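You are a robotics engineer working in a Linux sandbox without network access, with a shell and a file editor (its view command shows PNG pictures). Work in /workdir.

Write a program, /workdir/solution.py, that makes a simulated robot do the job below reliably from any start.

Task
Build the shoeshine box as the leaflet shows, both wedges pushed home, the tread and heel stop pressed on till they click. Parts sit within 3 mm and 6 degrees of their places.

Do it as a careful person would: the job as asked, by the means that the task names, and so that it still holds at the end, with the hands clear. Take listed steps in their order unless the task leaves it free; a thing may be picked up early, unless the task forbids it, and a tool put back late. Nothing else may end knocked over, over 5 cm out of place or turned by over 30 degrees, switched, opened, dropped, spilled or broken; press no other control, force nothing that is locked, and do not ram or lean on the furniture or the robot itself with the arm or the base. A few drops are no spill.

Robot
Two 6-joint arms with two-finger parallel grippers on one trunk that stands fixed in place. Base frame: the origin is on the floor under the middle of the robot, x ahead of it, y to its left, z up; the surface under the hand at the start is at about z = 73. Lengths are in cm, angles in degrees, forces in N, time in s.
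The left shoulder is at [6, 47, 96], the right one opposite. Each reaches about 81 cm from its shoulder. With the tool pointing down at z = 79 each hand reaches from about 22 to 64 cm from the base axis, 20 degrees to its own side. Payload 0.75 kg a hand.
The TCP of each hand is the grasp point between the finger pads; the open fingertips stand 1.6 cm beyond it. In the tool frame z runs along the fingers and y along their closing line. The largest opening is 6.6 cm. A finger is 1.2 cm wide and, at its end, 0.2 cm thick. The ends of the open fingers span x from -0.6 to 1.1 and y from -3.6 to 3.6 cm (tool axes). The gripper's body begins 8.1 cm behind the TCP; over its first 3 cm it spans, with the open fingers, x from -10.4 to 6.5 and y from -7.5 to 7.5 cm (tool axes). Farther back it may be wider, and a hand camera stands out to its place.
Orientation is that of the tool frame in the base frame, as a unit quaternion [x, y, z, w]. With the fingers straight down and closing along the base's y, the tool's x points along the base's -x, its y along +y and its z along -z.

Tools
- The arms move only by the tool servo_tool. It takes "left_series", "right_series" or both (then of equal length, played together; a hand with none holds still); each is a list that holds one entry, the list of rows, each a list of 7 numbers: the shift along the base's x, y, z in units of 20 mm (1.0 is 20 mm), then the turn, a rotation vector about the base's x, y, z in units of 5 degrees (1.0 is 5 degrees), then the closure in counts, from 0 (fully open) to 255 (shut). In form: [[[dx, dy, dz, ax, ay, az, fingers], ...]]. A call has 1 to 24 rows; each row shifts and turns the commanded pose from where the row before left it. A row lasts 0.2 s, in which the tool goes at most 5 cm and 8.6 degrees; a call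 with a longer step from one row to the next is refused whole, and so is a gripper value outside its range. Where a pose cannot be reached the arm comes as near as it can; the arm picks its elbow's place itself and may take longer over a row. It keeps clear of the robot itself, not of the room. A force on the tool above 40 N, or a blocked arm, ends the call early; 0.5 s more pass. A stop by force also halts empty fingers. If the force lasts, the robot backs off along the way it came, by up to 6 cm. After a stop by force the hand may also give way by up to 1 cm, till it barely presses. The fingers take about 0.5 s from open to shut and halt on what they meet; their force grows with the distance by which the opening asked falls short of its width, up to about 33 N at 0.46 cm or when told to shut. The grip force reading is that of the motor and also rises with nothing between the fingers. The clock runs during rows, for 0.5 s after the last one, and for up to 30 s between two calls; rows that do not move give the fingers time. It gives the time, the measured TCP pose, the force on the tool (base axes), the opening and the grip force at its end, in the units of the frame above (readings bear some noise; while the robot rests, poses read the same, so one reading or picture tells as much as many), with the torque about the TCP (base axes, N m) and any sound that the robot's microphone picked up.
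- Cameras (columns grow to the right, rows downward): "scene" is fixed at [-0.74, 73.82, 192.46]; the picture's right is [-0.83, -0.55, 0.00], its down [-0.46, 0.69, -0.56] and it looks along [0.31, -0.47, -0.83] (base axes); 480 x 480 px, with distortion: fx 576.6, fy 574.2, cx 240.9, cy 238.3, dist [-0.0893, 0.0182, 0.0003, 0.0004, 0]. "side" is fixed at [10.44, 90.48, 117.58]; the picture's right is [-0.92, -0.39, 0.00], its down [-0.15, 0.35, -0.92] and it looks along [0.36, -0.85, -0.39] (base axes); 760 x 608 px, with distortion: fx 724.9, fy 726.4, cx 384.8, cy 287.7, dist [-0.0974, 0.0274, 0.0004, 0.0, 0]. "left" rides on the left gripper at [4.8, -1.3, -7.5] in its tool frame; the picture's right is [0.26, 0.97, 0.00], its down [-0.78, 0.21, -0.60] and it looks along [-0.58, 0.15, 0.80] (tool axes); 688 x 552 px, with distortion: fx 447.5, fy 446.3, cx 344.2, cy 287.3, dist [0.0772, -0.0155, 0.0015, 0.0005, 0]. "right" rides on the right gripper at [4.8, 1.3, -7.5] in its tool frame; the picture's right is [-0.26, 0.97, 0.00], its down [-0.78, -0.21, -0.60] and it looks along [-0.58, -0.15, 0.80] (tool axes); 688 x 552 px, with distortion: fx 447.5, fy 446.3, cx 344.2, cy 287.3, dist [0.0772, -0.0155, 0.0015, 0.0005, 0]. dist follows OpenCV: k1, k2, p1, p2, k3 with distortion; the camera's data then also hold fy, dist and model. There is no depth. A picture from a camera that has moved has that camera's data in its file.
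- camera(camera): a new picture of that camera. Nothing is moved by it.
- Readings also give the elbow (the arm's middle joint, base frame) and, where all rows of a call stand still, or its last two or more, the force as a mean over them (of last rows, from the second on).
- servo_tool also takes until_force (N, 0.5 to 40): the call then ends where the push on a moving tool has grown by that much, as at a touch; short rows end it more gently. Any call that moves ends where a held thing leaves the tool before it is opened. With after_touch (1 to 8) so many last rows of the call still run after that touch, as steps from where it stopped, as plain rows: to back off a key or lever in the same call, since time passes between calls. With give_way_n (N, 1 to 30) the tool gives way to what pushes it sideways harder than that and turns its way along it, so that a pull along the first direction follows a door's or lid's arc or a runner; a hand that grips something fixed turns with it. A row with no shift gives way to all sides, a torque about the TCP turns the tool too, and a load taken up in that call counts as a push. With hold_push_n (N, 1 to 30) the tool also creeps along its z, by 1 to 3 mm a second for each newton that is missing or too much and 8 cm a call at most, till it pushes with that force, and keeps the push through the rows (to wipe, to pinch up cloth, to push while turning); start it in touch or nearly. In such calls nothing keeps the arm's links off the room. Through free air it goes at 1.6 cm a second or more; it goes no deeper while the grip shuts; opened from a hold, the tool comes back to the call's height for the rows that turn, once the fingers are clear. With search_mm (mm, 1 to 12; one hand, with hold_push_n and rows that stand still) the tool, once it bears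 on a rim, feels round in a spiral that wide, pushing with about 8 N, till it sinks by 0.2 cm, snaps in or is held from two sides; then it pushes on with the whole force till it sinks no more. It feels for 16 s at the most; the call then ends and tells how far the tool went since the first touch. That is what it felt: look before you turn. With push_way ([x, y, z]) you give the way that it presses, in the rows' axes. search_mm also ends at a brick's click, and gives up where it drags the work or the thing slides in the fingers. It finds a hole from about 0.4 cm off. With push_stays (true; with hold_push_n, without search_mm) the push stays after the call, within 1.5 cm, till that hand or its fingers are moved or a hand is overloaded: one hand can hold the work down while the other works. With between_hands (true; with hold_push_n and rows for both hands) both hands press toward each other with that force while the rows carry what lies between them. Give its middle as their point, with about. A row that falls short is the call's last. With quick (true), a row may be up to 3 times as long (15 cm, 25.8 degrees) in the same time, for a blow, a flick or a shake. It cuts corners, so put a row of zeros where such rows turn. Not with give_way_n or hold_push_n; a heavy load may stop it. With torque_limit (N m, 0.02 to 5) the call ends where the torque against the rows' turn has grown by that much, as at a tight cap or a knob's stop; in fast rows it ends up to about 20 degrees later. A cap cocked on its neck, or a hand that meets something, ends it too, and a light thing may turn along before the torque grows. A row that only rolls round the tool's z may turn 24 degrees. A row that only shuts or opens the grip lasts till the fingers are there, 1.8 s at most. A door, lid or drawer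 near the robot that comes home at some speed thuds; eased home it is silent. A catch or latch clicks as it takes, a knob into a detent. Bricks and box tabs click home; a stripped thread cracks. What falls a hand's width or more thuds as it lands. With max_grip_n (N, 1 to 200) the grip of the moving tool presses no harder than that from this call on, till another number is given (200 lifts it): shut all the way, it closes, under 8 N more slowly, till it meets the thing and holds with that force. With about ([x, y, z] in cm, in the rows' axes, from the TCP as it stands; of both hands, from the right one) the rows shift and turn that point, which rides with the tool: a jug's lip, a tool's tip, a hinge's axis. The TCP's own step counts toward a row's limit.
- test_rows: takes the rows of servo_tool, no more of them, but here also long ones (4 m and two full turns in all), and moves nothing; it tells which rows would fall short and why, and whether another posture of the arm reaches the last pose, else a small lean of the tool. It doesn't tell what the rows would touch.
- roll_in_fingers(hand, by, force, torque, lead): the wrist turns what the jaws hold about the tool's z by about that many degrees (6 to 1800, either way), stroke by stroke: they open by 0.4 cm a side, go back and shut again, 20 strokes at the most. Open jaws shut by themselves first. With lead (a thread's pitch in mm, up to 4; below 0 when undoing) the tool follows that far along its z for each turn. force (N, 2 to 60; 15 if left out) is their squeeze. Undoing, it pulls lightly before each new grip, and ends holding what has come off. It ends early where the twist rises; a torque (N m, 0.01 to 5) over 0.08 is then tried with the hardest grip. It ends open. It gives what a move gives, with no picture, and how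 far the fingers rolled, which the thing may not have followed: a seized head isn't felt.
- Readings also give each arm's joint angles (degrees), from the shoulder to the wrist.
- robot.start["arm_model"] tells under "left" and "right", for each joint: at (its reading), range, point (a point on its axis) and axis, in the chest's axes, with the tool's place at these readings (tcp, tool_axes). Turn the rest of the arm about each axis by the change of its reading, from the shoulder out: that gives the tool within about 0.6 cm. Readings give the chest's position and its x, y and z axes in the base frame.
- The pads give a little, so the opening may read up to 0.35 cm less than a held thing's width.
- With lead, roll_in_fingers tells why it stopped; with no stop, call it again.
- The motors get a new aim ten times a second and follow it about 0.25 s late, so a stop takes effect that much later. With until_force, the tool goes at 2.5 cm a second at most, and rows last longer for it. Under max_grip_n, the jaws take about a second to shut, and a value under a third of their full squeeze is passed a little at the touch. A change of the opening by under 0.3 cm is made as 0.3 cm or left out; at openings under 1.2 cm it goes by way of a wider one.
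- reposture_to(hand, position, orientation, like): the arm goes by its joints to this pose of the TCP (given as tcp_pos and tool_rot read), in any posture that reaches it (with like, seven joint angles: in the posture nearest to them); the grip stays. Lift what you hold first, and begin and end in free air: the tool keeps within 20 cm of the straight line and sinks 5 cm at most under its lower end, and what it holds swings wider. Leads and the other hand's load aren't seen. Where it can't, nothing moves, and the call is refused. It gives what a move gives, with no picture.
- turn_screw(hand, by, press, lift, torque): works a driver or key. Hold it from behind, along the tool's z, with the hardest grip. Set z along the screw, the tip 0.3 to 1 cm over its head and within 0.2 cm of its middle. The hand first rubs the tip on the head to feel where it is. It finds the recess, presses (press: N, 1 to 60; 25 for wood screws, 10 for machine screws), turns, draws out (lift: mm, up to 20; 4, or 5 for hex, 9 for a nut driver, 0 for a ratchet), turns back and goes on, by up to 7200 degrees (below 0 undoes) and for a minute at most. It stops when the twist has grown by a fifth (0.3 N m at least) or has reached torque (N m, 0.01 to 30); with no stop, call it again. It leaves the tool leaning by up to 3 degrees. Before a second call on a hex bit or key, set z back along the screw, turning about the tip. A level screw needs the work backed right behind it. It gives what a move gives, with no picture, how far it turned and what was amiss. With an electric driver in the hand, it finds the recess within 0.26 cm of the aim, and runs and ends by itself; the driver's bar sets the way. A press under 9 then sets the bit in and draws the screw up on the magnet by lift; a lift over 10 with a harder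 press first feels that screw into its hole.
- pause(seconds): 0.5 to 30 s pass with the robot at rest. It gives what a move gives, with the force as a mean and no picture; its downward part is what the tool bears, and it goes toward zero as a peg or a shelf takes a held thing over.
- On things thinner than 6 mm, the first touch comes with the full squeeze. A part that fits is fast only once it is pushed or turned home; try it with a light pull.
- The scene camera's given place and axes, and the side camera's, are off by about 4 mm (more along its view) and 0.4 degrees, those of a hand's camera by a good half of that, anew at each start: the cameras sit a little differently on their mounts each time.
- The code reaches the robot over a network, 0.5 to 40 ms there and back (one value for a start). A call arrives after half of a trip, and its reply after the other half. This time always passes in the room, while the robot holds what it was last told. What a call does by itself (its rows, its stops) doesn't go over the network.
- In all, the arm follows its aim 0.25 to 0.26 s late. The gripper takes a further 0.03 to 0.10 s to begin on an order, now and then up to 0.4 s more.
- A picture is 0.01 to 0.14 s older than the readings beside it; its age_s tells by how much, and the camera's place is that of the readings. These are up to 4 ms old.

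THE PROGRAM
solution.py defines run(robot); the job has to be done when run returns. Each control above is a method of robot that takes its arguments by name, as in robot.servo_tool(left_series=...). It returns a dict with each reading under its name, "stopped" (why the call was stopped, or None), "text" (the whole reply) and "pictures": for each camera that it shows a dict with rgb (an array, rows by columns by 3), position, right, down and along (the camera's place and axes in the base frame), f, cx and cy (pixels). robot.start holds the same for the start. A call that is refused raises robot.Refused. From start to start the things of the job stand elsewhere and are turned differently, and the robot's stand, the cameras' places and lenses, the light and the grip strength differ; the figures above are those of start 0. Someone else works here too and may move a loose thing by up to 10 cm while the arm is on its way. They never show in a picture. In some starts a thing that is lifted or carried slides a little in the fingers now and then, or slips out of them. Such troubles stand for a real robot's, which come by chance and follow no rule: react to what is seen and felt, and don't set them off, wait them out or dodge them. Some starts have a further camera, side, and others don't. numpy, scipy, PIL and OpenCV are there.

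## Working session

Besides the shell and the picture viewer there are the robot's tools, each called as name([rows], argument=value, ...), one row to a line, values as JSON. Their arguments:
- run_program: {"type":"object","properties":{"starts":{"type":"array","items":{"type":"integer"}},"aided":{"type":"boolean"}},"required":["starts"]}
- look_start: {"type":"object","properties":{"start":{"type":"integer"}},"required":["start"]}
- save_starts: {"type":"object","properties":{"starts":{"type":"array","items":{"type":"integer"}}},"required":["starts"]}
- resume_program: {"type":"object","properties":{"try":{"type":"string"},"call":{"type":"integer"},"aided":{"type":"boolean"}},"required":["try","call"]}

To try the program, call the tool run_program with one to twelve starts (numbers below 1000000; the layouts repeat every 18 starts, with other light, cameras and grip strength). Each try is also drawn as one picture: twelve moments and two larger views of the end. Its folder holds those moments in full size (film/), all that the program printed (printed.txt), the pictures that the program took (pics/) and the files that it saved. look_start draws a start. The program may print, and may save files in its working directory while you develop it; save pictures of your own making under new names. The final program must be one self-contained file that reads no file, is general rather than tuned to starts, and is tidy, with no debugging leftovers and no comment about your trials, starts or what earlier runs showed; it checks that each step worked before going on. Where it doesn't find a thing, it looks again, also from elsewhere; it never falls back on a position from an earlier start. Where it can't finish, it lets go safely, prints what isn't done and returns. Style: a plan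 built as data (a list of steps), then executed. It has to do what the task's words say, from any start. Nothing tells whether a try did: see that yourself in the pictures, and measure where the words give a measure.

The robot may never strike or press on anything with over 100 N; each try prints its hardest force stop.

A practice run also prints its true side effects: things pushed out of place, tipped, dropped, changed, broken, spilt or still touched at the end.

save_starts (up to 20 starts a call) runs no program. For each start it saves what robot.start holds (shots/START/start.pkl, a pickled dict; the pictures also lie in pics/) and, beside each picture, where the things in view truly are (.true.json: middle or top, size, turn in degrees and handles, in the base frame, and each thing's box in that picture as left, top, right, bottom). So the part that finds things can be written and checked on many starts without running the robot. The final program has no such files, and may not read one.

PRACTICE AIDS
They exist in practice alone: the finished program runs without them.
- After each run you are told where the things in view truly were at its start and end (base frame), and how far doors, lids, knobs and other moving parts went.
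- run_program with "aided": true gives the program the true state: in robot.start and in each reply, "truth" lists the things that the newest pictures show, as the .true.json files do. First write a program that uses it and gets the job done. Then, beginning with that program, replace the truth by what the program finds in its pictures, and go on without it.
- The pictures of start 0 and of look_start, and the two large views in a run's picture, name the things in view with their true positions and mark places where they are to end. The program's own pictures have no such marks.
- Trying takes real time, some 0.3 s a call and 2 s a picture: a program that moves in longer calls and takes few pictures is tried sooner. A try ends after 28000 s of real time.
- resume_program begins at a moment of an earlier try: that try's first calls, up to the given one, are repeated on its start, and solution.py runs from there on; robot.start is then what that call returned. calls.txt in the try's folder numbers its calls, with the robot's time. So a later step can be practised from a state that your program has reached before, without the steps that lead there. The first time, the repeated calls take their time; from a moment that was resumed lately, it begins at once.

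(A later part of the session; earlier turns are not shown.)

run_program(starts=[18,19,20,21,22,23,24,25,26], aided=true)

```text
start 18: the program ran to its end; ended at 1799 s after 914 calls; force stops 1, the hardest at 45 N; side effects: shine side1 is still touched; picture: runs/020_start18/film.png
truly, at the start (base frame, cm): box floor middle [47.6, 10.3, 73.8], turned -81.0 degrees; red side board middle [27.9, 36.3, 77.3], turned -90.0 degrees; red side board middle [33.3, 36.3, 77.3], turned -90.0 degrees; divider middle [38.7, 36.3, 77.3], turned -90.0 degrees; divider middle [44.1, 36.3, 77.3], turned -90.0 degrees; end board middle [49.5, 36.3, 83.2], turned -90.0 degrees; end board middle [54.9, 36.3, 83.2], turned -90.0 degrees; bridge board middle [25.3, 3.6, 73.7], turned -92.0 degrees; red wedge middle [32.8, -8.6, 73.8], turned -67.0 degrees; pillar middle [41.4, -9.1, 75.8], turned 8.0 degrees; red wedge middle [30.7, -36.2, 73.8], turned -79.0 degrees; pillar middle [52.0, -8.1, 75.8], turned 74.0 degrees; footrest middle [24.2, -24.6, 73.6], turned -88.0 degrees; brass heel stop middle [43.9, -15.4, 74.1], turned 90.0 degrees; rubber tread middle [27.9, 8.4, 74.5], turned 157.0 degrees; board stand middle [41.4, 36.3, 74.6], turned -90.0 degrees
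truly, at the end (base frame, cm): box floor middle [45.1, 3.4, 73.8], turned -85.0 degrees; red side board middle [27.9, 36.2, 77.3], turned -91.0 degrees; red side board middle [27.9, 48.9, 105.7], turned -170.0 degrees; divider middle [38.6, 36.3, 77.3], turned -90.0 degrees; divider middle [44.0, 39.1, 77.3], turned -89.0 degrees; end board middle [44.1, 14.9, 82.9], turned 5.0 degrees; end board middle [46.1, -8.1, 82.9], turned -175.0 degrees; bridge board middle [27.6, 3.7, 73.7], turned -91.0 degrees; red wedge middle [32.8, -8.6, 73.8], turned -67.0 degrees; pillar middle [31.4, -28.8, 75.8], turned -88.0 degrees; red wedge middle [30.7, -36.2, 73.8], turned -79.0 degrees; pillar middle [55.7, -14.3, 75.8], turned 71.0 degrees; footrest middle [24.2, -24.6, 73.6], turned -88.0 degrees; brass heel stop middle [43.9, -15.4, 74.1], turned 90.0 degrees; rubber tread middle [30.1, 8.6, 74.5], turned 158.0 degrees; timer knob middle [29.5, 63.0, 73.9], turned -40.0 degrees

start 19: the program ran to its end; ended at 787 s after 336 calls; force stops 0; side effects: none; picture: runs/020_start19/film.png
truly, at the start (base frame, cm): box floor middle [51.1, 4.5, 73.8], turned -100.0 degrees; red side board middle [31.0, 32.7, 77.3], turned -82.0 degrees; red side board middle [36.4, 33.4, 77.3], turned -82.0 degrees; divider middle [41.7, 34.2, 77.3], turned -82.0 degrees; divider middle [47.1, 34.9, 77.3], turned -82.0 degrees; end board middle [52.4, 35.7, 83.2], turned -82.0 degrees; end board middle [57.8, 36.4, 83.2], turned -82.0 degrees; bridge board middle [35.2, 0.0, 73.7], turned -92.0 degrees; red wedge middle [28.0, -8.3, 73.8], turned 57.0 degrees; pillar middle [66.3, -24.8, 75.8], turned -70.0 degrees; red wedge middle [41.6, -16.5, 73.8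], turned -74.0 degrees; pillar middle [57.7, -15.9, 75.8], turned 142.0 degrees; footrest middle [30.2, -35.6, 73.6], turned 78.0 degrees; brass heel stop middle [58.6, -29.4, 75.1], turned -109.0 degrees; rubber tread middle [40.3, -27.5, 74.0], turned 42.0 degrees; board stand middle [44.4, 34.6, 74.6], turned -82.0 degrees
truly, at the end (base frame, cm): box floor middle [42.8, 2.9, 73.8], turned -85.0 degrees; red side board middle [31.0, 32.7, 77.3], turned -82.0 degrees; red side board middle [36.3, 33.7, 77.3], turned -82.0 degrees; divider middle [41.7, 34.2, 77.3], turned -82.0 degrees; divider middle [47.1, 34.9, 77.3], turned -82.0 degrees; end board middle [52.3, 36.4, 83.2], turned -82.0 degrees; end board middle [43.7, -8.6, 82.9], turned -175.0 degrees; bridge board middle [27.4, -2.3, 73.7], turned -90.0 degrees; red wedge middle [55.6, 23.2, 73.8], turned 180.0 degrees; pillar middle [66.3, -24.8, 75.8], turned -70.0 degrees; red wedge middle [41.6, -16.5, 73.8], turned -74.0 degrees; pillar middle [57.7, -15.9, 75.8], turned 142.0 degrees; footrest middle [30.2, -35.6, 73.6], turned 78.0 degrees; brass heel stop middle [58.6, -29.4, 75.1], turned -109.0 degrees; rubber tread middle [40.3, -27.5, 74.0], turned 42.0 degrees; timer knob middle [34.5, 58.0, 73.9], turned -40.0 degrees

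start 20: the program ran to its end; ended at 3862 s after 1789 calls; force stops 1, the hardest at 40 N; side effects: none; picture: runs/020_start20/film.png
truly, at the start (base frame, cm): box floor middle [51.0, 2.7, 73.8], turned -5.0 degrees; red side board middle [30.3, 28.4, 77.3], turned -90.0 degrees; red side board middle [35.7, 28.4, 77.3], turned -90.0 degrees; divider middle [41.1, 28.4, 77.3], turned -90.0 degrees; divider middle [46.5, 28.3, 77.3], turned -90.0 degrees; end board middle [51.9, 28.3, 83.2], turned -90.0 degrees; end board middle [57.3, 28.3, 83.2], turned -90.0 degrees; bridge board middle [29.7, -4.8, 73.7], turned -98.0 degrees; red wedge middle [44.1, -12.3, 73.8], turned -101.0 degrees; pillar middle [33.5, -39.7, 75.8], turned -6.0 degrees; red wedge middle [44.2, -26.9, 73.8], turned 144.0 degrees; pillar middle [53.2, -26.1, 75.8], turned 100.0 degrees; footrest middle [27.0, -41.8, 73.6], turned -90.0 degrees; brass heel stop middle [27.8, -20.4, 75.1], turned -96.0 degrees; rubber tread middle [22.8, -38.6, 73.9], turned -112.0 degrees; fittings board middle [46.5, -41.0, 74.2], turned -90.0 degrees
truly, at the end (base frame, cm): box floor middle [45.0, 0.6, 73.8], turned -86.0 degrees; red side board middle [38.9, 0.1, 78.2], turned 94.0 degrees; red side board middle [51.3, 1.1, 78.2], turned 94.0 degrees; divider middle [45.3, -3.2, 78.2], turned 4.0 degrees; divider middle [44.8, 4.4, 78.2], turned 4.0 degrees; end board middle [45.9, -10.8, 83.0], turned -176.0 degrees; end board middle [44.2, 12.1, 82.9], turned -176.0 degrees; bridge board middle [45.0, 0.7, 88.9], turned -86.0 degrees; red wedge middle [44.2, 12.3, 90.4], turned 94.0 degrees; pillar middle [45.4, -4.3, 91.3], turned -88.0 degrees; red wedge middle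 [45.9, -11.0, 90.4], turned -86.0 degrees; pillar middle [44.6, 5.7, 91.3], turned 57.0 degrees; footrest middle [45.0, 0.7, 93.6], turned 95.0 degrees; brass heel stop middle [45.6, -6.8, 94.6], turned -85.0 degrees; rubber tread middle [44.5, 5.7, 94.2], turned -85.0 degrees; timer knob middle [29.5, 48.0, 73.9], turned -40.0 degrees

start 21: the program ran to its end; ended at 2717 s after 1206 calls; force stops 0; side effects: none; picture: runs/020_start21/film.png
truly, at the start (base frame, cm): box floor middle [56.7, -2.0, 73.8], turned -91.0 degrees; red side board middle [42.9, 28.6, 77.3], turned -100.0 degrees; red side board middle [48.2, 27.7, 77.3], turned -100.0 degrees; divider middle [53.6, 26.7, 77.3], turned -100.0 degrees; divider middle [58.9, 25.8, 77.3], turned -100.0 degrees; end board middle [64.2, 24.8, 83.2], turned -100.0 degrees; end board middle [69.5, 23.9, 83.2], turned -100.0 degrees; bridge board middle [34.8, -6.7, 73.7], turned -91.0 degrees; red wedge middle [51.2, -23.2, 73.8], turned 119.0 degrees; pillar middle [44.3, -29.1, 75.8], turned 22.0 degrees; red wedge middle [43.9, -36.9, 73.8], turned -42.0 degrees; pillar middle [33.4, -32.4, 75.8], turned -18.0 degrees; footrest middle [36.0, -52.3, 73.6], turned -89.0 degrees; brass heel stop middle [39.3, -35.9, 73.7], turned 2.0 degrees; rubber tread middle [53.4, -14.9, 75.5], turned -7.0 degrees; board stand middle [56.2, 26.2, 74.6], turned -100.0 degrees
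truly, at the end (base frame, cm): box floor middle [46.8, -1.2, 73.8], turned -90.0 degrees; red side board middle [42.9, 28.6, 77.3], turned -100.0 degrees; red side board middle [48.2, 27.7, 77.3], turned -100.0 degrees; divider middle [53.6, 26.7, 77.3], turned -100.0 degrees; divider middle [58.9, 25.8, 77.3], turned -100.0 degrees; end board middle [64.2, 24.8, 83.2], turned -100.0 degrees; end board middle [69.5, 23.9, 83.2], turned -100.0 degrees; bridge board middle [32.5, 25.6, 73.7], turned 90.0 degrees; red wedge middle [51.2, -23.2, 73.8], turned 119.0 degrees; pillar middle [44.3, -29.1, 75.8], turned 22.0 degrees; red wedge middle [43.9, -36.9, 73.8], turned -42.0 degrees; pillar middle [33.4, -32.4, 75.8], turned -18.0 degrees; footrest middle [36.0, -52.3, 73.6], turned -89.0 degrees; brass heel stop middle [39.3, -35.9, 73.7], turned 2.0 degrees; rubber tread middle [52.6, -36.6, 75.4], turned 70.0 degrees; timer knob middle [39.5, 48.0, 73.9], turned -40.0 degrees

start 22: the program ran to its end; ended at 2261 s after 1017 calls; force stops 0; side effects: none; picture: runs/020_start22/film.png
truly, at the start (base frame, cm): box floor middle [49.9, 4.1, 73.8], turned -84.0 degrees; red side board middle [25.6, 39.5, 77.3], turned -86.0 degrees; red side board middle [31.0, 39.9, 77.3], turned -86.0 degrees; divider middle [36.4, 40.2, 77.3], turned -86.0 degrees; divider middle [41.8, 40.5, 77.3], turned -86.0 degrees; end board middle [47.2, 40.9, 83.2], turned -86.0 degrees; end board middle [52.6, 41.2, 83.2], turned -86.0 degrees; bridge board middle [26.4, 4.1, 73.7], turned -89.0 degrees; red wedge middle [35.1, 8.6, 73.8], turned 42.0 degrees; pillar middle [56.6, -14.6, 75.8], turned -64.0 degrees; red wedge middle [44.9, -41.2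, 73.8], turned 54.0 degrees; pillar middle [33.2, -38.6, 75.8], turned -66.0 degrees; footrest middle [24.7, -26.3, 73.6], turned -93.0 degrees; brass heel stop middle [44.4, -15.7, 75.1], turned 73.0 degrees; rubber tread middle [44.7, -1.0, 75.5], turned -154.0 degrees; fittings board middle [42.0, -23.9, 74.2], turned -84.0 degrees
truly, at the end (base frame, cm): box floor middle [42.7, 3.3, 73.8], turned -86.0 degrees; red side board middle [36.4, 2.9, 78.2], turned 94.0 degrees; red side board middle [48.8, 3.7, 78.2], turned 94.0 degrees; divider middle [42.4, 7.1, 78.2], turned -176.0 degrees; divider middle [42.8, -0.4, 78.2], turned -176.0 degrees; end board middle [42.0, 14.8, 82.9], turned 4.0 degrees; end board middle [43.4, -8.1, 82.9], turned -176.0 degrees; bridge board middle [42.7, 3.3, 88.9], turned -86.0 degrees; red wedge middle [45.3, 24.5, 73.8], turned 0.0 degrees; pillar middle [56.6, -14.6, 75.8], turned -64.0 degrees; red wedge middle [44.9, -41.2, 73.8], turned 54.0 degrees; pillar middle [33.2, -38.6, 75.8], turned -66.0 degrees; footrest middle [24.7, -26.3, 73.6], turned -93.0 degrees; brass heel stop middle [40.1, -38.6, 73.7], turned 90.0 degrees; rubber tread middle [37.5, -20.0, 75.4], turned -14.0 degrees; board stand middle [39.0, 40.4, 74.6], turned -86.0 degrees

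start 23: the program ran to its end; ended at 1746 s after 811 calls; force stops 0; side effects: none; picture: runs/020_start23/film.png
truly, at the start (base frame, cm): box floor middle [49.7, 2.8, 73.8], turned -110.0 degrees; red side board middle [42.1, 39.2, 77.3], turned -108.0 degrees; red side board middle [47.3, 37.5, 77.3], turned -108.0 degrees; divider middle [52.4, 35.9, 77.3], turned -108.0 degrees; divider middle [57.5, 34.2, 77.3], turned -108.0 degrees; end board middle [62.7, 32.6, 83.2], turned -108.0 degrees; end board middle [67.8, 30.9, 83.2], turned -108.0 degrees; bridge board middle [31.5, 0.5, 73.7], turned -93.0 degrees; red wedge middle [38.9, -30.3, 73.8], turned 114.0 degrees; pillar middle [63.5, -35.6, 75.8], turned -98.0 degrees; red wedge middle [38.4, -39.7, 73.8], turned -61.0 degrees; pillar middle [63.6, -26.8, 75.8], turned 156.0 degrees; footrest middle [30.9, -30.8, 73.6], turned -85.0 degrees; brass heel stop middle [34.4, -21.2, 74.1], turned 65.0 degrees; rubber tread middle [58.3, -6.7, 73.8], turned -68.0 degrees; fittings board middle [51.5, -31.0, 74.2], turned -90.0 degrees
truly, at the end (base frame, cm): box floor middle [45.1, 2.3, 73.8], turned -89.0 degrees; red side board middle [39.0, 2.3, 78.2], turned -89.0 degrees; red side board middle [51.3, 2.5, 78.2], turned -89.0 degrees; divider middle [52.4, 35.9, 77.3], turned -108.0 degrees; divider middle [57.5, 34.2, 77.3], turned -108.0 degrees; end board middle [44.9, 13.8, 82.9], turned -179.0 degrees; end board middle [45.4, -9.2, 82.9], turned -179.0 degrees; bridge board middle [31.5, 0.5, 73.7], turned -93.0 degrees; red wedge middle [38.9, -30.3, 73.8], turned 114.0 degrees; pillar middle [63.5, -35.6, 75.8], turned -98.0 degrees; red wedge middle [38.4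, -39.7, 73.8], turned -61.0 degrees; pillar middle [63.6, -26.8, 75.8], turned 156.0 degrees; footrest middle [30.9, -30.8, 73.6], turned -85.0 degrees; brass heel stop middle [34.4, -21.2, 74.1], turned 65.0 degrees; rubber tread middle [47.4, -26.5, 75.4], turned -110.0 degrees; timer knob middle [34.5, 58.0, 73.9], turned -40.0 degrees

start 24: the program ran to its end; ended at 1172 s after 525 calls; force stops 0; side effects: none; picture: runs/020_start24/film.png
truly, at the start (base frame, cm): box floor middle [50.2, 0.6, 73.8], turned 96.0 degrees; red side board middle [34.4, 33.3, 77.3], turned -97.0 degrees; red side board middle [39.7, 32.7, 77.3], turned -97.0 degrees; divider middle [45.1, 32.1, 77.3], turned -97.0 degrees; divider middle [50.5, 31.5, 77.3], turned -97.0 degrees; end board middle [55.8, 30.9, 83.2], turned -97.0 degrees; end board middle [61.2, 30.3, 83.2], turned -97.0 degrees; bridge board middle [29.1, 1.0, 73.7], turned -79.0 degrees; red wedge middle [21.3, -35.8, 73.8], turned 93.0 degrees; pillar middle [32.4, -20.7, 75.8], turned -110.0 degrees; red wedge middle [37.9, -17.7, 73.8], turned -96.0 degrees; pillar middle [56.0, -30.7, 75.8], turned -164.0 degrees; footrest middle [27.1, -36.5, 73.6], turned -88.0 degrees; brass heel stop middle [46.7, -50.0, 73.7], turned -59.0 degrees; rubber tread middle [51.3, -18.6, 73.8], turned -93.0 degrees; board stand middle [47.8, 31.8, 74.6], turned -97.0 degrees
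truly, at the end (base frame, cm): box floor middle [43.3, 1.8, 73.8], turned 96.0 degrees; red side board middle [34.4, 33.4, 77.3], turned -97.0 degrees; red side board middle [39.9, 33.8, 77.3], turned -98.0 degrees; divider middle [45.1, 32.1, 77.3], turned -97.0 degrees; divider middle [50.5, 31.5, 77.3], turned -97.0 degrees; end board middle [43.4, 15.4, 77.8], turned -43.0 degrees; end board middle [43.2, -9.5, 75.3], turned -177.0 degrees; bridge board middle [29.1, 1.0, 73.7], turned -79.0 degrees; red wedge middle [21.3, -35.8, 73.8], turned 93.0 degrees; pillar middle [32.4, -20.7, 75.8], turned -110.0 degrees; red wedge middle [37.9, -17.7, 73.8], turned -96.0 degrees; pillar middle [56.0, -30.7, 75.8], turned -164.0 degrees; footrest middle [27.1, -36.5, 73.6], turned -88.0 degrees; brass heel stop middle [46.7, -50.0, 73.7], turned -59.0 degrees; rubber tread middle [51.3, -18.6, 73.8], turned -93.0 degrees; timer knob middle [29.5, 53.0, 73.9], turned -40.0 degrees

start 25: the program ran to its end; ended at 1841 s after 812 calls; force stops 0; side effects: none; picture: runs/020_start25/film.png
truly, at the start (base frame, cm): box floor middle [46.3, -1.5, 73.8], turned -101.0 degrees; red side board middle [27.4, 33.6, 77.3], turned -107.0 degrees; red side board middle [32.5, 32.0, 77.3], turned -107.0 degrees; divider middle [37.7, 30.4, 77.3], turned -107.0 degrees; divider middle [42.9, 28.8, 77.3], turned -107.0 degrees; end board middle [48.0, 27.3, 83.2], turned -107.0 degrees; end board middle [53.2, 25.7, 83.2], turned -107.0 degrees; bridge board middle [27.7, -4.0, 73.7], turned -87.0 degrees; red wedge middle [31.8, -46.7, 73.8], turned 135.0 degrees; pillar middle [31.2, -25.0, 75.8], turned 79.0 degrees; red wedge middle [29.8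, -37.5, 73.8], turned -108.0 degrees; pillar middle [54.8, -22.3, 75.8], turned -68.0 degrees; footrest middle [23.7, -34.9, 73.6], turned 89.0 degrees; brass heel stop middle [43.5, -13.0, 75.4], turned -151.0 degrees; rubber tread middle [37.3, 1.4, 74.6], turned 36.0 degrees; board stand middle [40.3, 29.6, 74.6], turned -107.0 degrees
truly, at the end (base frame, cm): box floor middle [42.3, 1.0, 73.8], turned -94.0 degrees; red side board middle [36.1, 1.5, 78.2], turned 86.0 degrees; red side board middle [48.5, 0.6, 78.2], turned 86.0 degrees; divider middle [37.7, 30.4, 77.3], turned -107.0 degrees; divider middle [42.9, 28.8, 77.3], turned -107.0 degrees; end board middle [43.1, 12.5, 82.9], turned 176.0 degrees; end board middle [41.5, -10.5, 82.9], turned 176.0 degrees; bridge board middle [27.7, -4.0, 73.7], turned -87.0 degrees; red wedge middle [31.8, -46.7, 73.8], turned 135.0 degrees; pillar middle [31.2, -25.0, 75.8], turned 79.0 degrees; red wedge middle [29.8, -37.5, 73.8], turned -108.0 degrees; pillar middle [54.8, -22.3, 75.8], turned -68.0 degrees; footrest middle [23.7, -34.9, 73.6], turned 89.0 degrees; brass heel stop middle [44.0, -21.0, 73.7], turned 89.0 degrees; rubber tread middle [42.6, -31.5, 75.4], turned 110.0 degrees; timer knob middle [29.5, 53.0, 73.9], turned -40.0 degrees

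start 26: the program ran to its end; ended at 1710 s after 730 calls; force stops 1, the hardest at 45 N; side effects: shine wedge0 is still touched; picture: runs/020_start26/film.png
truly, at the start (base frame, cm): box floor middle [58.4, 6.8, 73.8], turned 169.0 degrees; red side board middle [33.6, 27.2, 77.3], turned -90.0 degrees; red side board middle [39.0, 27.2, 77.3], turned -90.0 degrees; divider middle [44.4, 27.2, 77.3], turned -90.0 degrees; divider middle [49.8, 27.2, 77.3], turned -90.0 degrees; end board middle [55.2, 27.2, 83.2], turned -90.0 degrees; end board middle [60.6, 27.2, 83.2], turned -90.0 degrees; bridge board middle [35.1, -9.1, 73.7], turned -82.0 degrees; red wedge middle [50.6, -21.2, 73.8], turned 55.0 degrees; pillar middle [50.9, -27.4, 75.8], turned -95.0 degrees; red wedge middle [44.9, -27.7, 73.8], turned -18.0 degrees; pillar middle [57.4, -44.6, 76.1], turned -93.0 degrees; footrest middle [32.9, -40.8, 73.6], turned -67.0 degrees; brass heel stop middle [43.8, -47.6, 75.1], turned -159.0 degrees; rubber tread middle [30.7, -39.9, 75.0], turned -70.0 degrees; board stand middle [47.1, 27.2, 74.6], turned -90.0 degrees
truly, at the end (base frame, cm): box floor middle [41.0, -2.1, 73.8], turned 92.0 degrees; red side board middle [34.9, -2.3, 78.2], turned 92.0 degrees; red side board middle [47.3, -1.9, 78.2], turned -88.0 degrees; divider middle [41.2, -6.0, 78.2], turned 2.0 degrees; divider middle [41.0, 1.6, 78.2], turned 2.0 degrees; end board middle [41.5, -13.6, 82.9], turned -178.0 degrees; end board middle [40.7, 9.3, 82.9], turned -178.0 degrees; bridge board middle [41.1, -2.1, 88.9], turned -88.0 degrees; red wedge middle [28.2, -49.4, 107.7], turned 0.0 degrees; pillar middle [50.9, -27.4, 75.8], turned -95.0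 degrees; red wedge middle [44.9, -27.7, 73.8], turned -18.0 degrees; pillar middle [57.4, -44.6, 76.1], turned -93.0 degrees; footrest middle [32.9, -40.8, 73.6], turned -67.0 degrees; brass heel stop middle [43.9, -47.6, 75.1], turned 175.0 degrees; rubber tread middle [30.7, -39.9, 75.0], turned -70.0 degrees; yellow cap middle [34.5, 56.0, 74.2], turned -90.0 degrees
```

```bash
cd /workdir; cat > dev/sum.sh <<'E'
# usage: sum.sh RUNPREFIX : troubles of each start
for d in /workdir/runs/$1*; do echo "## $(basename $d)"; awk '/^ *[0-9]+ /{n=$1} /^(put|lay|find|push|press).*: /{print n": "$0} /Error|NOT DONE/{print substr($0,1,110)} /checkpoint end/{print}' $d/out.txt | cut -c1-210; done
E
bash dev/sum.sh 020
```

```text
## 020_start18
536: put in the side board no. 1: the side board does not go in
713: put in the side board no. 1: the side board does not go in
904: put in the side board no. 1: the side board does not go in
 905 ==== checkpoint end clock 1773.6 cpu 231
rss 319 NOT DONE ['put in the side board no. 1', 'put in the side board no. 2', 'put in the divider no. 1', 'p
## 020_start19
232: put in the end board no. 2: the end board is not where it was
286: put in the end board no. 2: the end board is not found
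336: put in the end board no. 2: the end board is not found
 336 ==== checkpoint end clock 787.4 cpu 174
rss 352 NOT DONE ['put in the end board no. 2', 'put in the side board no. 1', 'put in the side board no. 2', 
## 020_start20
138: lay the floor ready: the fingers missed the floor
614: put in the divider no. 1: the divider is not where it was
1426: put in the heel stop: the heel stop is not where it was
1590: press on the tread and the heel stop: the tread or the heel stop is not home
1689: press on the tread and the heel stop: the tread or the heel stop is not home
1786: press on the tread and the heel stop: the tread or the heel stop is not home
1786 ==== checkpoint end clock 3848.5 cpu 341
rss 331 NOT DONE ['press on the tread and the heel stop']
## 020_start21
434: lay the floor ready: the floor does not get to its site
815: lay the floor ready: the floor does not get to its site
1204: lay the floor ready: the floor does not get to its site
1204 ==== checkpoint end clock 2709.9 cpu 214
rss 330 NOT DONE ['lay the floor ready', 'put in the end board no. 1', 'put in the end board no. 2', 'put in t
## 020_start22
205: lay the floor ready: the floor is not where it was
527: put in the side board no. 2: the side board is not where it was
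895: put in the wedge no. 1: the left arm finds no way
954: put in the wedge no. 1: the left arm finds no way
1014: put in the wedge no. 1: the left arm finds no way
1015 ==== checkpoint end clock 2253.1 cpu 278
rss 301 NOT DONE ['put in the wedge no. 1', 'put in the wedge no. 2', 'push the wedges home', 'put in the pill
## 020_start23
445: put in the end board no. 2: the end board does not go in
522: put in the side board no. 1: the side board is not found
706: put in the divider no. 1: the divider is not found
761: put in the divider no. 1: the divider is not found
811: put in the divider no. 1: the divider is not found
 811 ==== checkpoint end clock 1746.2 cpu 406
rss 336 NOT DONE ['put in the divider no. 1', 'put in the divider no. 2', 'put in the bridge', 'put in the wed
## 020_start24
299: put in the end board no. 1: the end board does not go in
371: put in the end board no. 2: the end board is not found
425: lay the floor ready: the floor is not found
475: lay the floor ready: the floor is not found
525: lay the floor ready: the floor is not found
 525 ==== checkpoint end clock 1172.3 cpu 449
rss 346 NOT DONE ['lay the floor ready', 'put in the end board no. 1', 'put in the end board no. 2', 'put in t
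## 020_start25
426: put in the end board no. 2: the end board does not go in
499: put in the side board no. 1: the side board is not found
692: put in the divider no. 1: the divider is not where it was
753: put in the divider no. 1: the divider is not where it was
811: put in the divider no. 1: the divider is not where it was
 811 ==== checkpoint end clock 1833.4 cpu 372
rss 340 NOT DONE ['put in the divider no. 1', 'put in the divider no. 2', 'put in the bridge', 'put in the wed
## 020_start26
110: lay the floor ready: the left arm stopped: stopped in row 4 (left hand): the held thing left the tool; the commanded pose is now the measured one
667: put in the wedge no. 1: the right arm finds no way
698: put in the wedge no. 1: the right arm finds no way
724: put in the wedge no. 1: the right arm finds no way
 725 ==== checkpoint end clock 1698.3 cpu 269
rss 336 NOT DONE ['put in the wedge no. 1', 'put in the wedge no. 2', 'push the wedges home', 'put in the pill
```

```bash
cd /workdir; sed 's/  */ /g' runs/020_start18/out.txt | awk '$1>=395 && $1<=540' | grep -v "hint\|stock" | cut -c1-210 | head -48
```

```text
 403 fit 3 | end board 3 487 0.76 [ 0.07 0.06 -0.08 -0.05 0.03 -0.12] | side board 1 383 0.22 [-0.1 -0.26 -0.06 -0.01 1.36 0.06]
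 403 fit 3 | end board 1 132 0.74 [-0.05 -0.06 -0.02 -0.1 -0.04 0.11] | end board 1 196 0.74 [ 0.02 0.02 -0. 0.05 -0.11 -0.08] | side board 1 381 0.23 [-0. -0. 0.01 -0.01 0.09 0.03]
 403 seen 8.81 [-0.15 -0.1 0.05 -0.15 -0.26 -0.05]
 420 fit 9 | end board 3 1311 0.77 [-0.01 0.01 0.01 0.02 0.04 -0.02] | side board 1 1188 0.24 [ 0. 0.03 -0.03 0.24 -0.01 0.04]
 420 fit 9 | end board 1 321 0.73 [-0.02 -0.02 0. -0.06 -0.03 -0.02] | end board 1 517 0.67 [ 0.01 0.01 0.01 0.03 -0.01 0.01] | side board 1 1185 0.24 [ 0. 0.01 0. 0.04 -0.01 -0. ]
 420 seen 3.91 [-0.01 -0.03 0.09 -0.01 -0.01 -0.09]
 422 mouth 3.74 [-0.03 0.04 0.06 -0.03 -0.01 -0.06]
 423 pecked 2.83 [ 0. 0.02 -0.06 0. 0.03 0.06] [2.7, -1.0, -2.6]
 424 pushed 2.04 [-0.04 -0.03 -0.03 -0.04 -0.02 0.03] [7.2, -4.7, -1.2]
 425 pushed 1.34 [-0.02 -0.01 -0.08 -0.02 -0.01 0.08] [9.7, -7.2, -0.6]
 426 pushed 1.27 [-0.14 -0.04 -0.15 -0.14 -0.08 0.15] [-10.2, 6.7, 3.8]
 427 pushed 1.27 [-0.15 -0.05 -0.15 -0.15 -0.09 0.15] [-2.9, 2.3, 3.7]
 433 fit 3 | end board 3 437 0.65 [-0.13 0.02 0.04 0.01 0.05 0.17] | side board 1 401 0.22 [-0.06 0.11 -0.04 0.8 0.49 -0.14]
 433 fit 3 | end board 1 66 0.47 [0.01 0. 0. 0.09 0.04 0.08] | end board 1 167 0.73 [-0.01 -0.01 -0.01 -0.08 -0.06 0.14] | side board 1 401 0.23 [-0. 0. 0.01 0.03 0.04 0.01]
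 433 seen 3.81 [-0.01 -0.1 0.14 -0. 0.05 -0.14]
 436 mouth 3.87 [ 0.04 0.04 0.04 0.04 0.02 -0.04]
 437 pecked 2.82 [-0.03 -0. -0.05 -0.03 -0.04 0.05] [2.3, -1.8, -3.9]
 438 pushed 2.16 [-0.01 -0.02 -0.06 -0.01 -0.03 0.06] [-9.7, 5.7, -1.9]
 439 pushed 1.53 [-0.04 -0.04 -0.07 -0.04 -0.08 0.07] [-10.1, 7.1, -2.0]
 440 pushed 1.22 [-0.18 -0.06 -0.13 -0.17 -0.12 0.13] [-0.7, 2.4, 1.8]
 441 pushed 1.21 [-0.19 -0.12 -0.13 -0.19 -0.14 0.13] [0.8, -0.2, 3.4]
 442 pushed 1.21 [-0.2 -0.1 -0.13 -0.2 -0.13 0.13] [0.1, 2.1, 3.5]
 449 fit 3 | end board 3 417 0.70 [ 0. 0.09 -0.02 -0.13 -0.03 -0.41] | side board 1 395 0.24 [-0.01 0.04 0.01 0.33 0.2 -0.12]
 449 fit 3 | end board 1 61 0.71 [ 0.01 0. -0.01 -0.09 0.05 -0.02] | end board 1 201 0.73 [ 0.04 -0.03 0.01 -0.21 0.07 0.07] | side board 1 323 0.25 [-0. 0. 0.01 0.01 0. -0.01]
 449 seen 4.0 [-0.03 0.03 0.01 -0.03 -0.11 -0.01]
 450 mouth 3.71 [ 0.05 0.01 0.02 0.06 -0.08 -0.02]
 451 pecked 3.17 [ 0.03 -0.03 -0.04 0.03 -0.04 0.04] [-4.3, 1.9, -2.6]
 457 fit 3 | end board 3 385 0.73 [ 0.07 -0.05 0. 0.03 -0.06 -0.01] | side board 1 404 0.26 [ 0.03 0.01 -0.05 0.18 -0.26 0.1 ]
 457 fit 3 | end board 1 44 0.80 [-0. -0. -0. -0.04 -0.03 0.05] | end board 1 189 0.64 [-0.01 0.04 -0. 0.29 0.16 -0.09] | side board 1 404 0.26 [ 0. 0. -0. 0.03 -0.02 0. ]
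 457 seen 3.84 [-0.04 0.01 0.06 -0.04 -0.05 -0.06]
 458 mouth 3.92 [-0.1 -0.04 -0.03 -0.1 -0.01 0.03]
 459 pecked 2.65 [ 0.02 -0.03 0. 0.02 0.01 -0. ] [-8.9, 5.5, -2.6]
 460 pushed 1.71 [ 0.03 -0.01 0.03 0.03 0.03 -0.03] [0.4, 0.9, -1.8]
 461 pushed 1.19 [-0.11 -0.09 -0.02 -0.11 -0.04 0.02] [0.3, 1.1, -0.8]
 462 pushed 1.19 [-0.18 -0.18 -0.11 -0.18 -0.13 0.11] [-0.3, 2.0, 5.5]
 463 pushed 1.19 [-0.2 -0.18 -0.13 -0.2 -0.17 0.13] [-4.4, 5.4, 5.5]
 469 fit 3 | end board 3 377 0.69 [ 0.01 0.05 -0.01 -0.06 0.02 -0.04] | side board 1 394 0.24 [ 0. -0.09 0.07 -0.96 -0.1 -0.04]
 469 fit 3 | end board 1 43 0.73 [-0.01 -0.01 -0. -0.16 -0.05 -0.17] | end board 1 179 0.59 [-0.01 -0.02 -0.01 -0.17 0.11 0.17] | side board 1 392 0.24 [-0. -0. 0. -0.05 -0. 0.01]
 469 seen 3.8 [-0.05 0.04 -0.2 -0.05 0.04 0.2 ]
 470 mouth 3.96 [ 0.03 0.06 -0.03 0.03 0.09 0.03]
 471 pecked 3.0 [ 0.02 0.04 -0.01 0.02 0. 0.01] [-8.7, 5.9, -3.5]
 472 pushed 2.39 [-0.04 0.06 -0.03 -0.04 -0.02 0.03] [3.1, -2.6, -1.9]
 473 pushed 1.57 [-0.02 0. -0.04 -0.02 0. 0.04] [-5.3, 4.7, -2.3]
 474 pushed 1.27 [-0.04 -0.02 -0.08 -0.03 -0.06 0.08] [-4.6, 4.6, 2.1]
 475 pushed 1.27 [-0.13 -0.07 -0.08 -0.13 -0.12 0.08] [-12.6, 8.8, 0.1]
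 476 pushed 1.26 [-0.14 -0.1 -0.14 -0.14 -0.19 0.14] [-9.9, 6.9, 1.8]
 481 fit 3 | end board 3 374 0.69 [ 0.03 0.03 0.02 0.01 0. -0.14] | side board 1 393 0.23 [-0.01 -0.01 0.03 -0.18 0.04 -0.13]
 481 fit 3 | end board 1 43 0.61 [ 0. -0. -0. -0.01 -0.06 0.03] | end board 1 180 0.54 [ 0. -0.01 -0. -0.1 0.05 -0.04] | side board 1 392 0.23 [-0. 0.01 -0. 0.08 -0. -0.01]
```

```bash
cd /workdir; cat >> dev/lab.py <<'E'
def ck(run,call):
    ns=sorted(int(os.path.basename(f)[2:-4]) for f in glob.glob(f'/workdir/runs/{run}/ck*.pkl')); n=max(k for k in ns if k<=call)
    return restore(f'/workdir/runs/{run}/ck{n}.pkl')[0]
_LOGS={}
def logof(run):
    if run not in _LOGS: _LOGS[run]=readlog(f'/workdir/runs/{run}/log.pkl')
    return _LOGS[run]
def views(run,cal,a,b,first=0):
    L=logof(run); V={}; last=L[0][2]
    for i,(n,kw,r) in enumerate(L):
        if 'left_tcp_pos' in r: last=r
        if a<=i+first<=b and n=='camera':
            for c,p in r['pictures'].items():
                p=dict(p,rgb=cv2.imdecode(p['rgb'],1)[...,::-1].copy()); V[i+first]=View(c,p,{h:(readq(last,h),last[h+'_opening']) for h in SIDES},cal)
    return V
def track(run,name,a,b,first=0,side=None,tol=0.25):
    old=[]
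    for i,(n,kw,r) in enumerate(logof(run)):
        if a<=i+first<=b and n=='camera':
            for t in r.get('truth',[]):
                key=np.r_[t['centre'],t['yaw']/8,t['tilt']/8]
                if name in t['name'] and not any(np.abs(key-o).max()<tol for o in old[-8:]):
                    old.append(key); print(i+first,t['name'],t['centre'],t['yaw'],t['tilt'])
def label(im,s):
    im=im.copy(); cv2.putText(im,str(s),(5,28),0,1.0,(0,0,255),2); return im
E
sed 's/  */ /g' runs/020_start18/out.txt | awk '$1>=365 && $1<=402' | grep -v "hint\|stock" | cut -c1-170; cat > /tmp/p.py <<'E'
exec(open('/workdir/dev/lab.py').read())
run='020_start18'; shop=ck(run,536)
track(run,'side',370,470)
V=views(run,shop.rig.calibration,395,420); a=shop.arms[0]
ims=[]
for k,v in list(V.items())[:6]:
    th=Thing(SIDE,v.arms['left'].tool@a.grasp); ims.append(label(overlay(v,[th])[::-1,::-1],k))
sheet(ims,3,0.7)
E
python /tmp/p.py
```

```text
 373 fit 4 | end board 2 191 0.86 [ 0.06 0.01 -0.01 0.01 -0.01 0.11] | end board 1 429 0.75 [-0.02 0.09 -0.01 0.34 0.29 0.06]
 373 fit 4 | end board 1 429 0.75 [-0. 0. 0. 0.02 0.01 -0. ]
 373 MISFIT end board [-0.03 -0.11 0.13 -0.03 -0.09 0.1 ] [-0.18 -0.17 -0.16]
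 373 ==== checkpoint put in the side board no. 1 clock 835.1 cpu 118
 383 grasp left side board 1.6 0.9 [ 0. 0.5 -0.87] [ 0.04 -0.5 -0.87] [ 35.73 51.56 61.48 31.66 50.44 -66.38]
 386 fit 1 | side board 1 111 0.86 [-0.01 0.03 -0.02 -0. 0.04 0.04]
 390 at grasp [-0.02 0.02 0.03 0.15 0.14 0.08]
 391 closed 0.82 0.9 [0. 0.02 0.04 0.15 0.14 0.08]
371 red side board [27.9, 36.3, 77.3] -90.0 0
371 red side board [33.3, 36.3, 77.3] -90.0 0
397 red side board [50.9, 4.0, 85.7] 95.0 0
411 red side board [50.7, 4.1, 80.7] 95.0 1
449 red side board [50.6, 4.2, 81.0] 95.0 1
```

View /tmp/a.png

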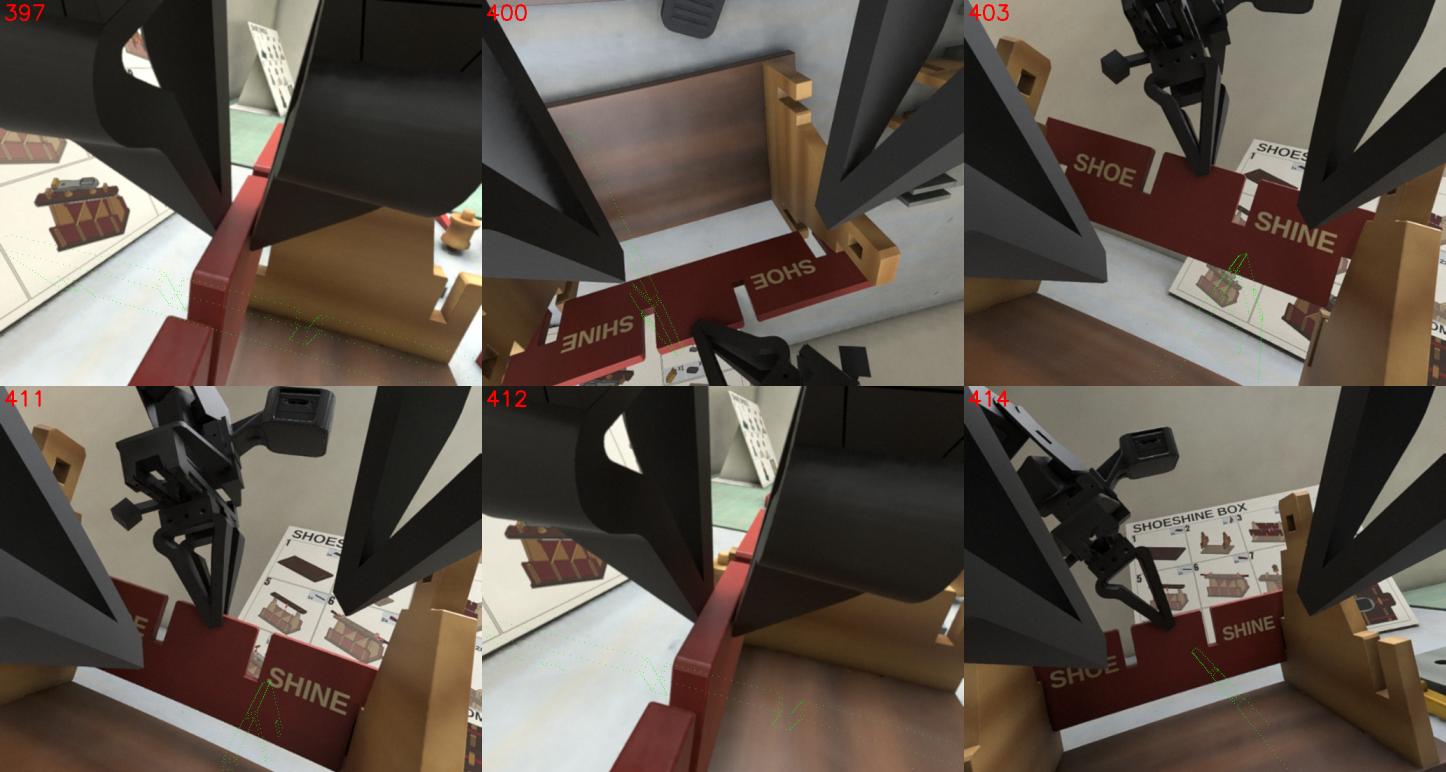

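```bash
cd /workdir; cat > /tmp/slide.py <<'E'
exec(open('/workdir/dev/lab.py').read())
import re
for run in sorted(os.path.basename(d) for d in glob.glob('runs/'+sys.argv[1]+'*')):
    lines=open(f'runs/{run}/out.txt').read().splitlines(); out=[]; cur=None
    for i,l in enumerate(lines):
        if ' grasp left' in l or ' grasp right' in l: w=l.split(); cur=w[0]+' '+w[2][0]+' '+w[3]; first=True
        if '  seen' in l and cur and first:
            m=re.findall(r'\| ([a-z ]+) \d+ (\d+) ([\d.]+) (\[.*?\])',lines[i-2])[-1]; out.append(f"{cur}:{m[2]}"+(' !!' if float(m[2])<0.55 else '')); first=False
    print(run,'; '.join(out))
    L=logof(run)
    for i,(n,kw,r) in enumerate(L):
        if r.get('stopped') or r.get('heard') not in (None,'snap'): print('    ',i,str(r.get('stopped'))[:75],r.get('heard'),r['left_tcp_pos'],r['right_tcp_pos'])
    _LOGS.clear()
E
python /tmp/slide.py 020
```

```text
020_start18 186 l end:0.75; 313 l end:0.76; 383 l side:0.22 !!
     909 stopped in row 5 (left hand): the force on the tool passed its limit at 45  None [39.18, 24.52, 84.12] [40.07, -1.86, 90.88]
020_start19 168 l end:0.79
020_start20 274 l end:0.78; 407 l end:0.77; 490 l side:0.80; 558 l side:0.80; 676 l divider:0.63; 749 l divider:0.84; 874 l bridge:0.77; 941 l wedge:0.85; 1008 r wedge:0.83; 1142 r pillar:0.55; 1198 r pillar:0.52 !!; 1299 r footrest:0.79; 1361 l tread:0.49 !!; 1490 r heel:0.63
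     138 stopped in row 1 (right hand): the force on the tool passed its limit at 40 None [30.41, 48.95, 108.44] [49.38, -10.07, 75.88]
020_start21 
020_start22 337 l end:0.76; 406 l end:0.79; 475 l side:0.87; 589 l side:0.83; 662 l divider:0.68; 725 l divider:0.86; 796 l bridge:0.91
020_start23 167 l end:0.73; 295 l end:0.74; 583 l side:0.76; 648 l side:0.78
020_start24 124 l end:0.76
020_start25 181 l end:0.70; 280 l end:0.70; 561 l side:0.72; 628 l side:0.64
020_start26 213 l end:0.80; 284 l end:0.80; 342 l side:0.83; 405 l side:0.88; 469 l divider:0.70; 538 l divider:0.85; 599 r bridge:0.78
     115 stopped in row 4 (left hand): the held thing left the tool; the commanded p None [41.83, 10.75, 78.21] [30.33, -49.03, 108.6]
     728 stopped in row 5 (right hand): the force on the tool passed its limit at 45 None [30.3, 49.19, 108.4] [42.71, -47.28, 77.33]
```

```bash
cd /workdir; cat > /tmp/p.py <<'E'
exec(open('/workdir/dev/lab.py').read())
run='018_start17'; shop=ck(run,1449)
V=views(run,shop.rig.calibration,1397,1449,1047)
print(shop.scene.of(RACK)); R=ck(run,1396).scene.of(RACK)[0]; print(R.pose[:3,3],heading(R.pose))
vs=nearest_views(list(V.values()),[R],[],6)
ims=[label(overlay(v,[R])[::-1,::-1],np.round(carry(inverse(R.pose),v.eye))) for v in vs]
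sheet(ims,3,0.9)
pickle.dump(([k for k in V if V[k] in vs]),open('/tmp/k.pkl','wb')); print([k for v in vs for k in V if V[k] is v])
E
python /tmp/p.py | cut -c1-200
```

```text
[Thing(kind=<__main__.Kind object at 0x7f2f47f22e40>, pose=array([[-0.06,  1.  ,  0.  , 38.13],
       [-1.  , -0.06, -0.  , 36.43],
       [-0.  , -0.  ,  1.  , 72.99],
       [ 0.  ,  0.  ,  0.  ,  1.  ]]), seat=None, home=False)]
[38.13 36.43 72.99] -93.56367014372724
[1414, 1400, 1422, 1420, 1405, 1418]
```

View /tmp/a.png

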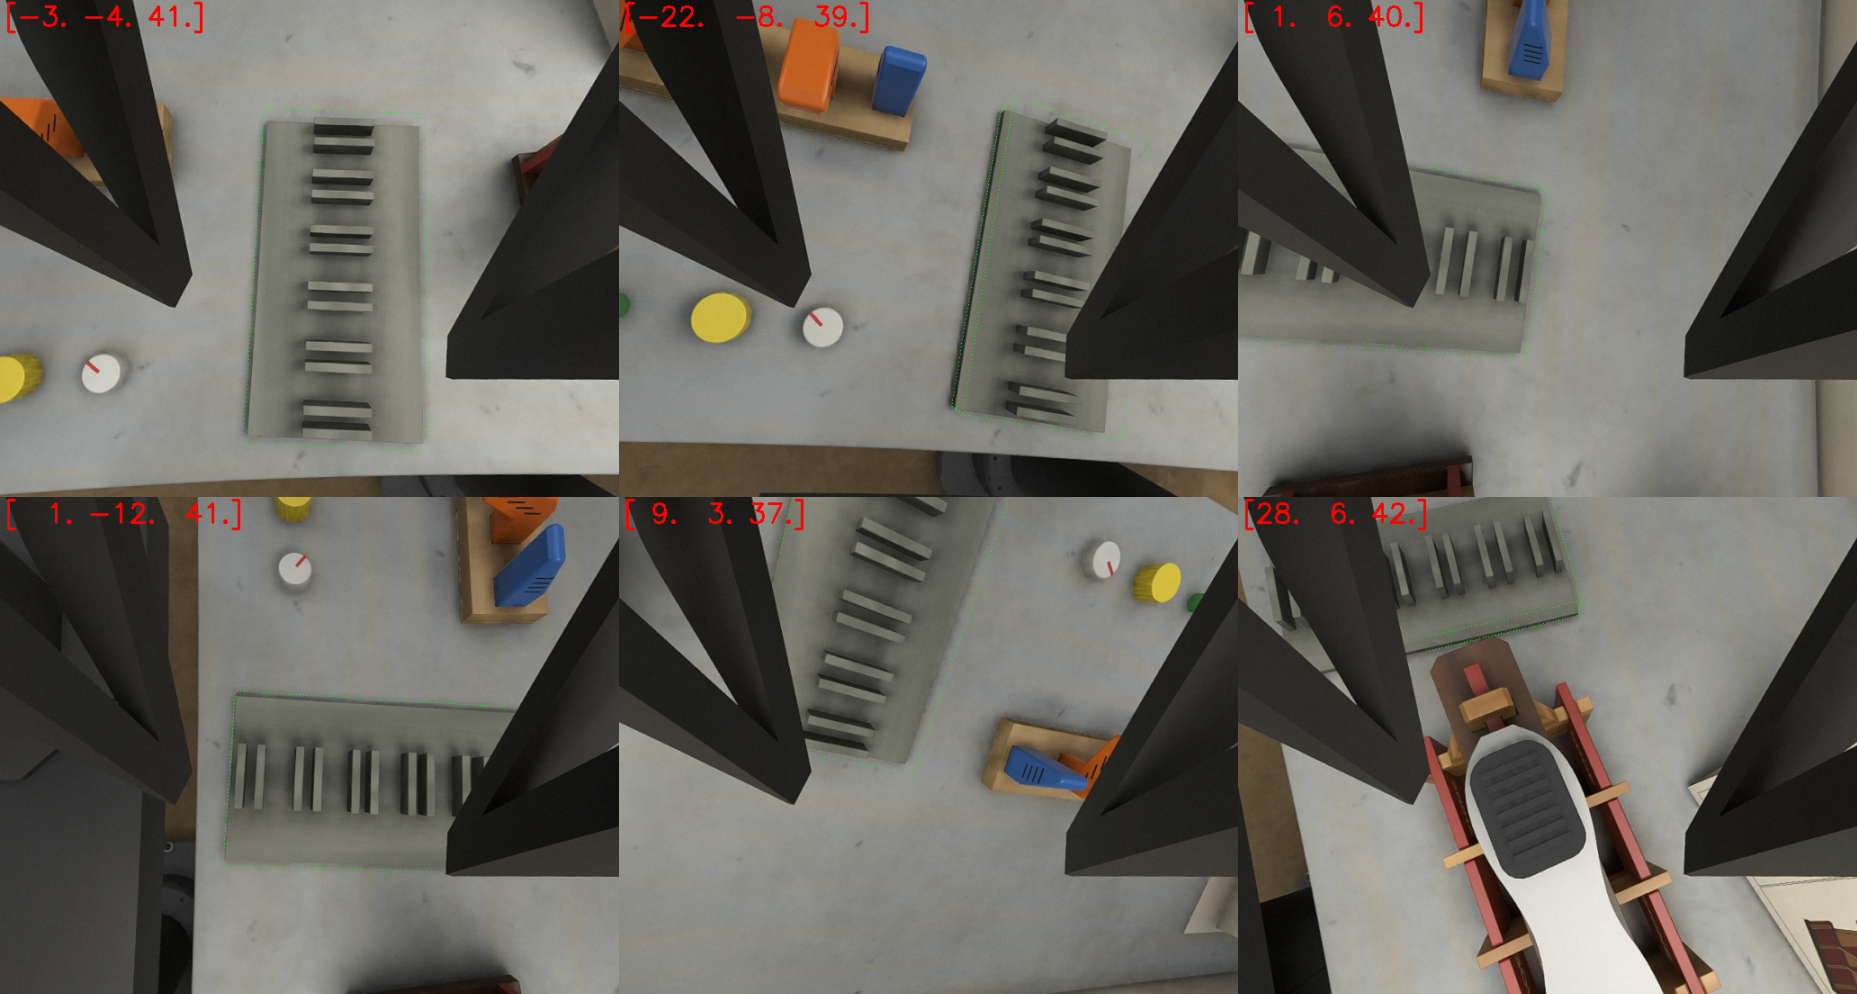

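```bash
cd /workdir; cat > /tmp/p.py <<'E'
exec(open('/workdir/dev/lab.py').read())
run='018_start17'; shop=ck(run,1449)
V=views(run,shop.rig.calibration,1397,1449,1047); R=ck(run,1396).scene.of(RACK)[0]
ims=[]
for k,z in ((1414,3.2),(1400,3.2),(1414,0.8)):
    v=V[k]; s=45; x=np.arange(-9,9,1/s) if z<1 else np.arange(-4,4,1/s); y=np.arange(-17,17,1/s)
    G=np.stack(np.broadcast_arrays(x[:,None],y[None],z),-1)
    im=sample(v.rgb,v.project(carry(R.pose,G.reshape(-1,3)))[0].reshape(len(x),len(y),2))[...,::-1].copy()
    for yy in range(-16,17):
        for xx in range(int(x[0]),int(x[-1])+1): cv2.circle(im,(int((yy+17)*s),int((xx-x[0])*s)),2 if yy%5 else 3,(0,255,0) if yy%5 else (0,0,255),-1)
    ims.append(im if z>1 else np.vstack([im[:100],im[-100:]]))
cv2.imwrite('/tmp/a.png',np.vstack(ims))
E
python /tmp/p.py | cut -c1-200; python - <<'E'
import json,glob
for t in json.load(open('/workdir/shots/3/pics/000_scene.true.json'))['things']:
    if 'stand' in t['name'] or 'fitt' in t['name']: print(t)
E
```

```text
(no output)
```

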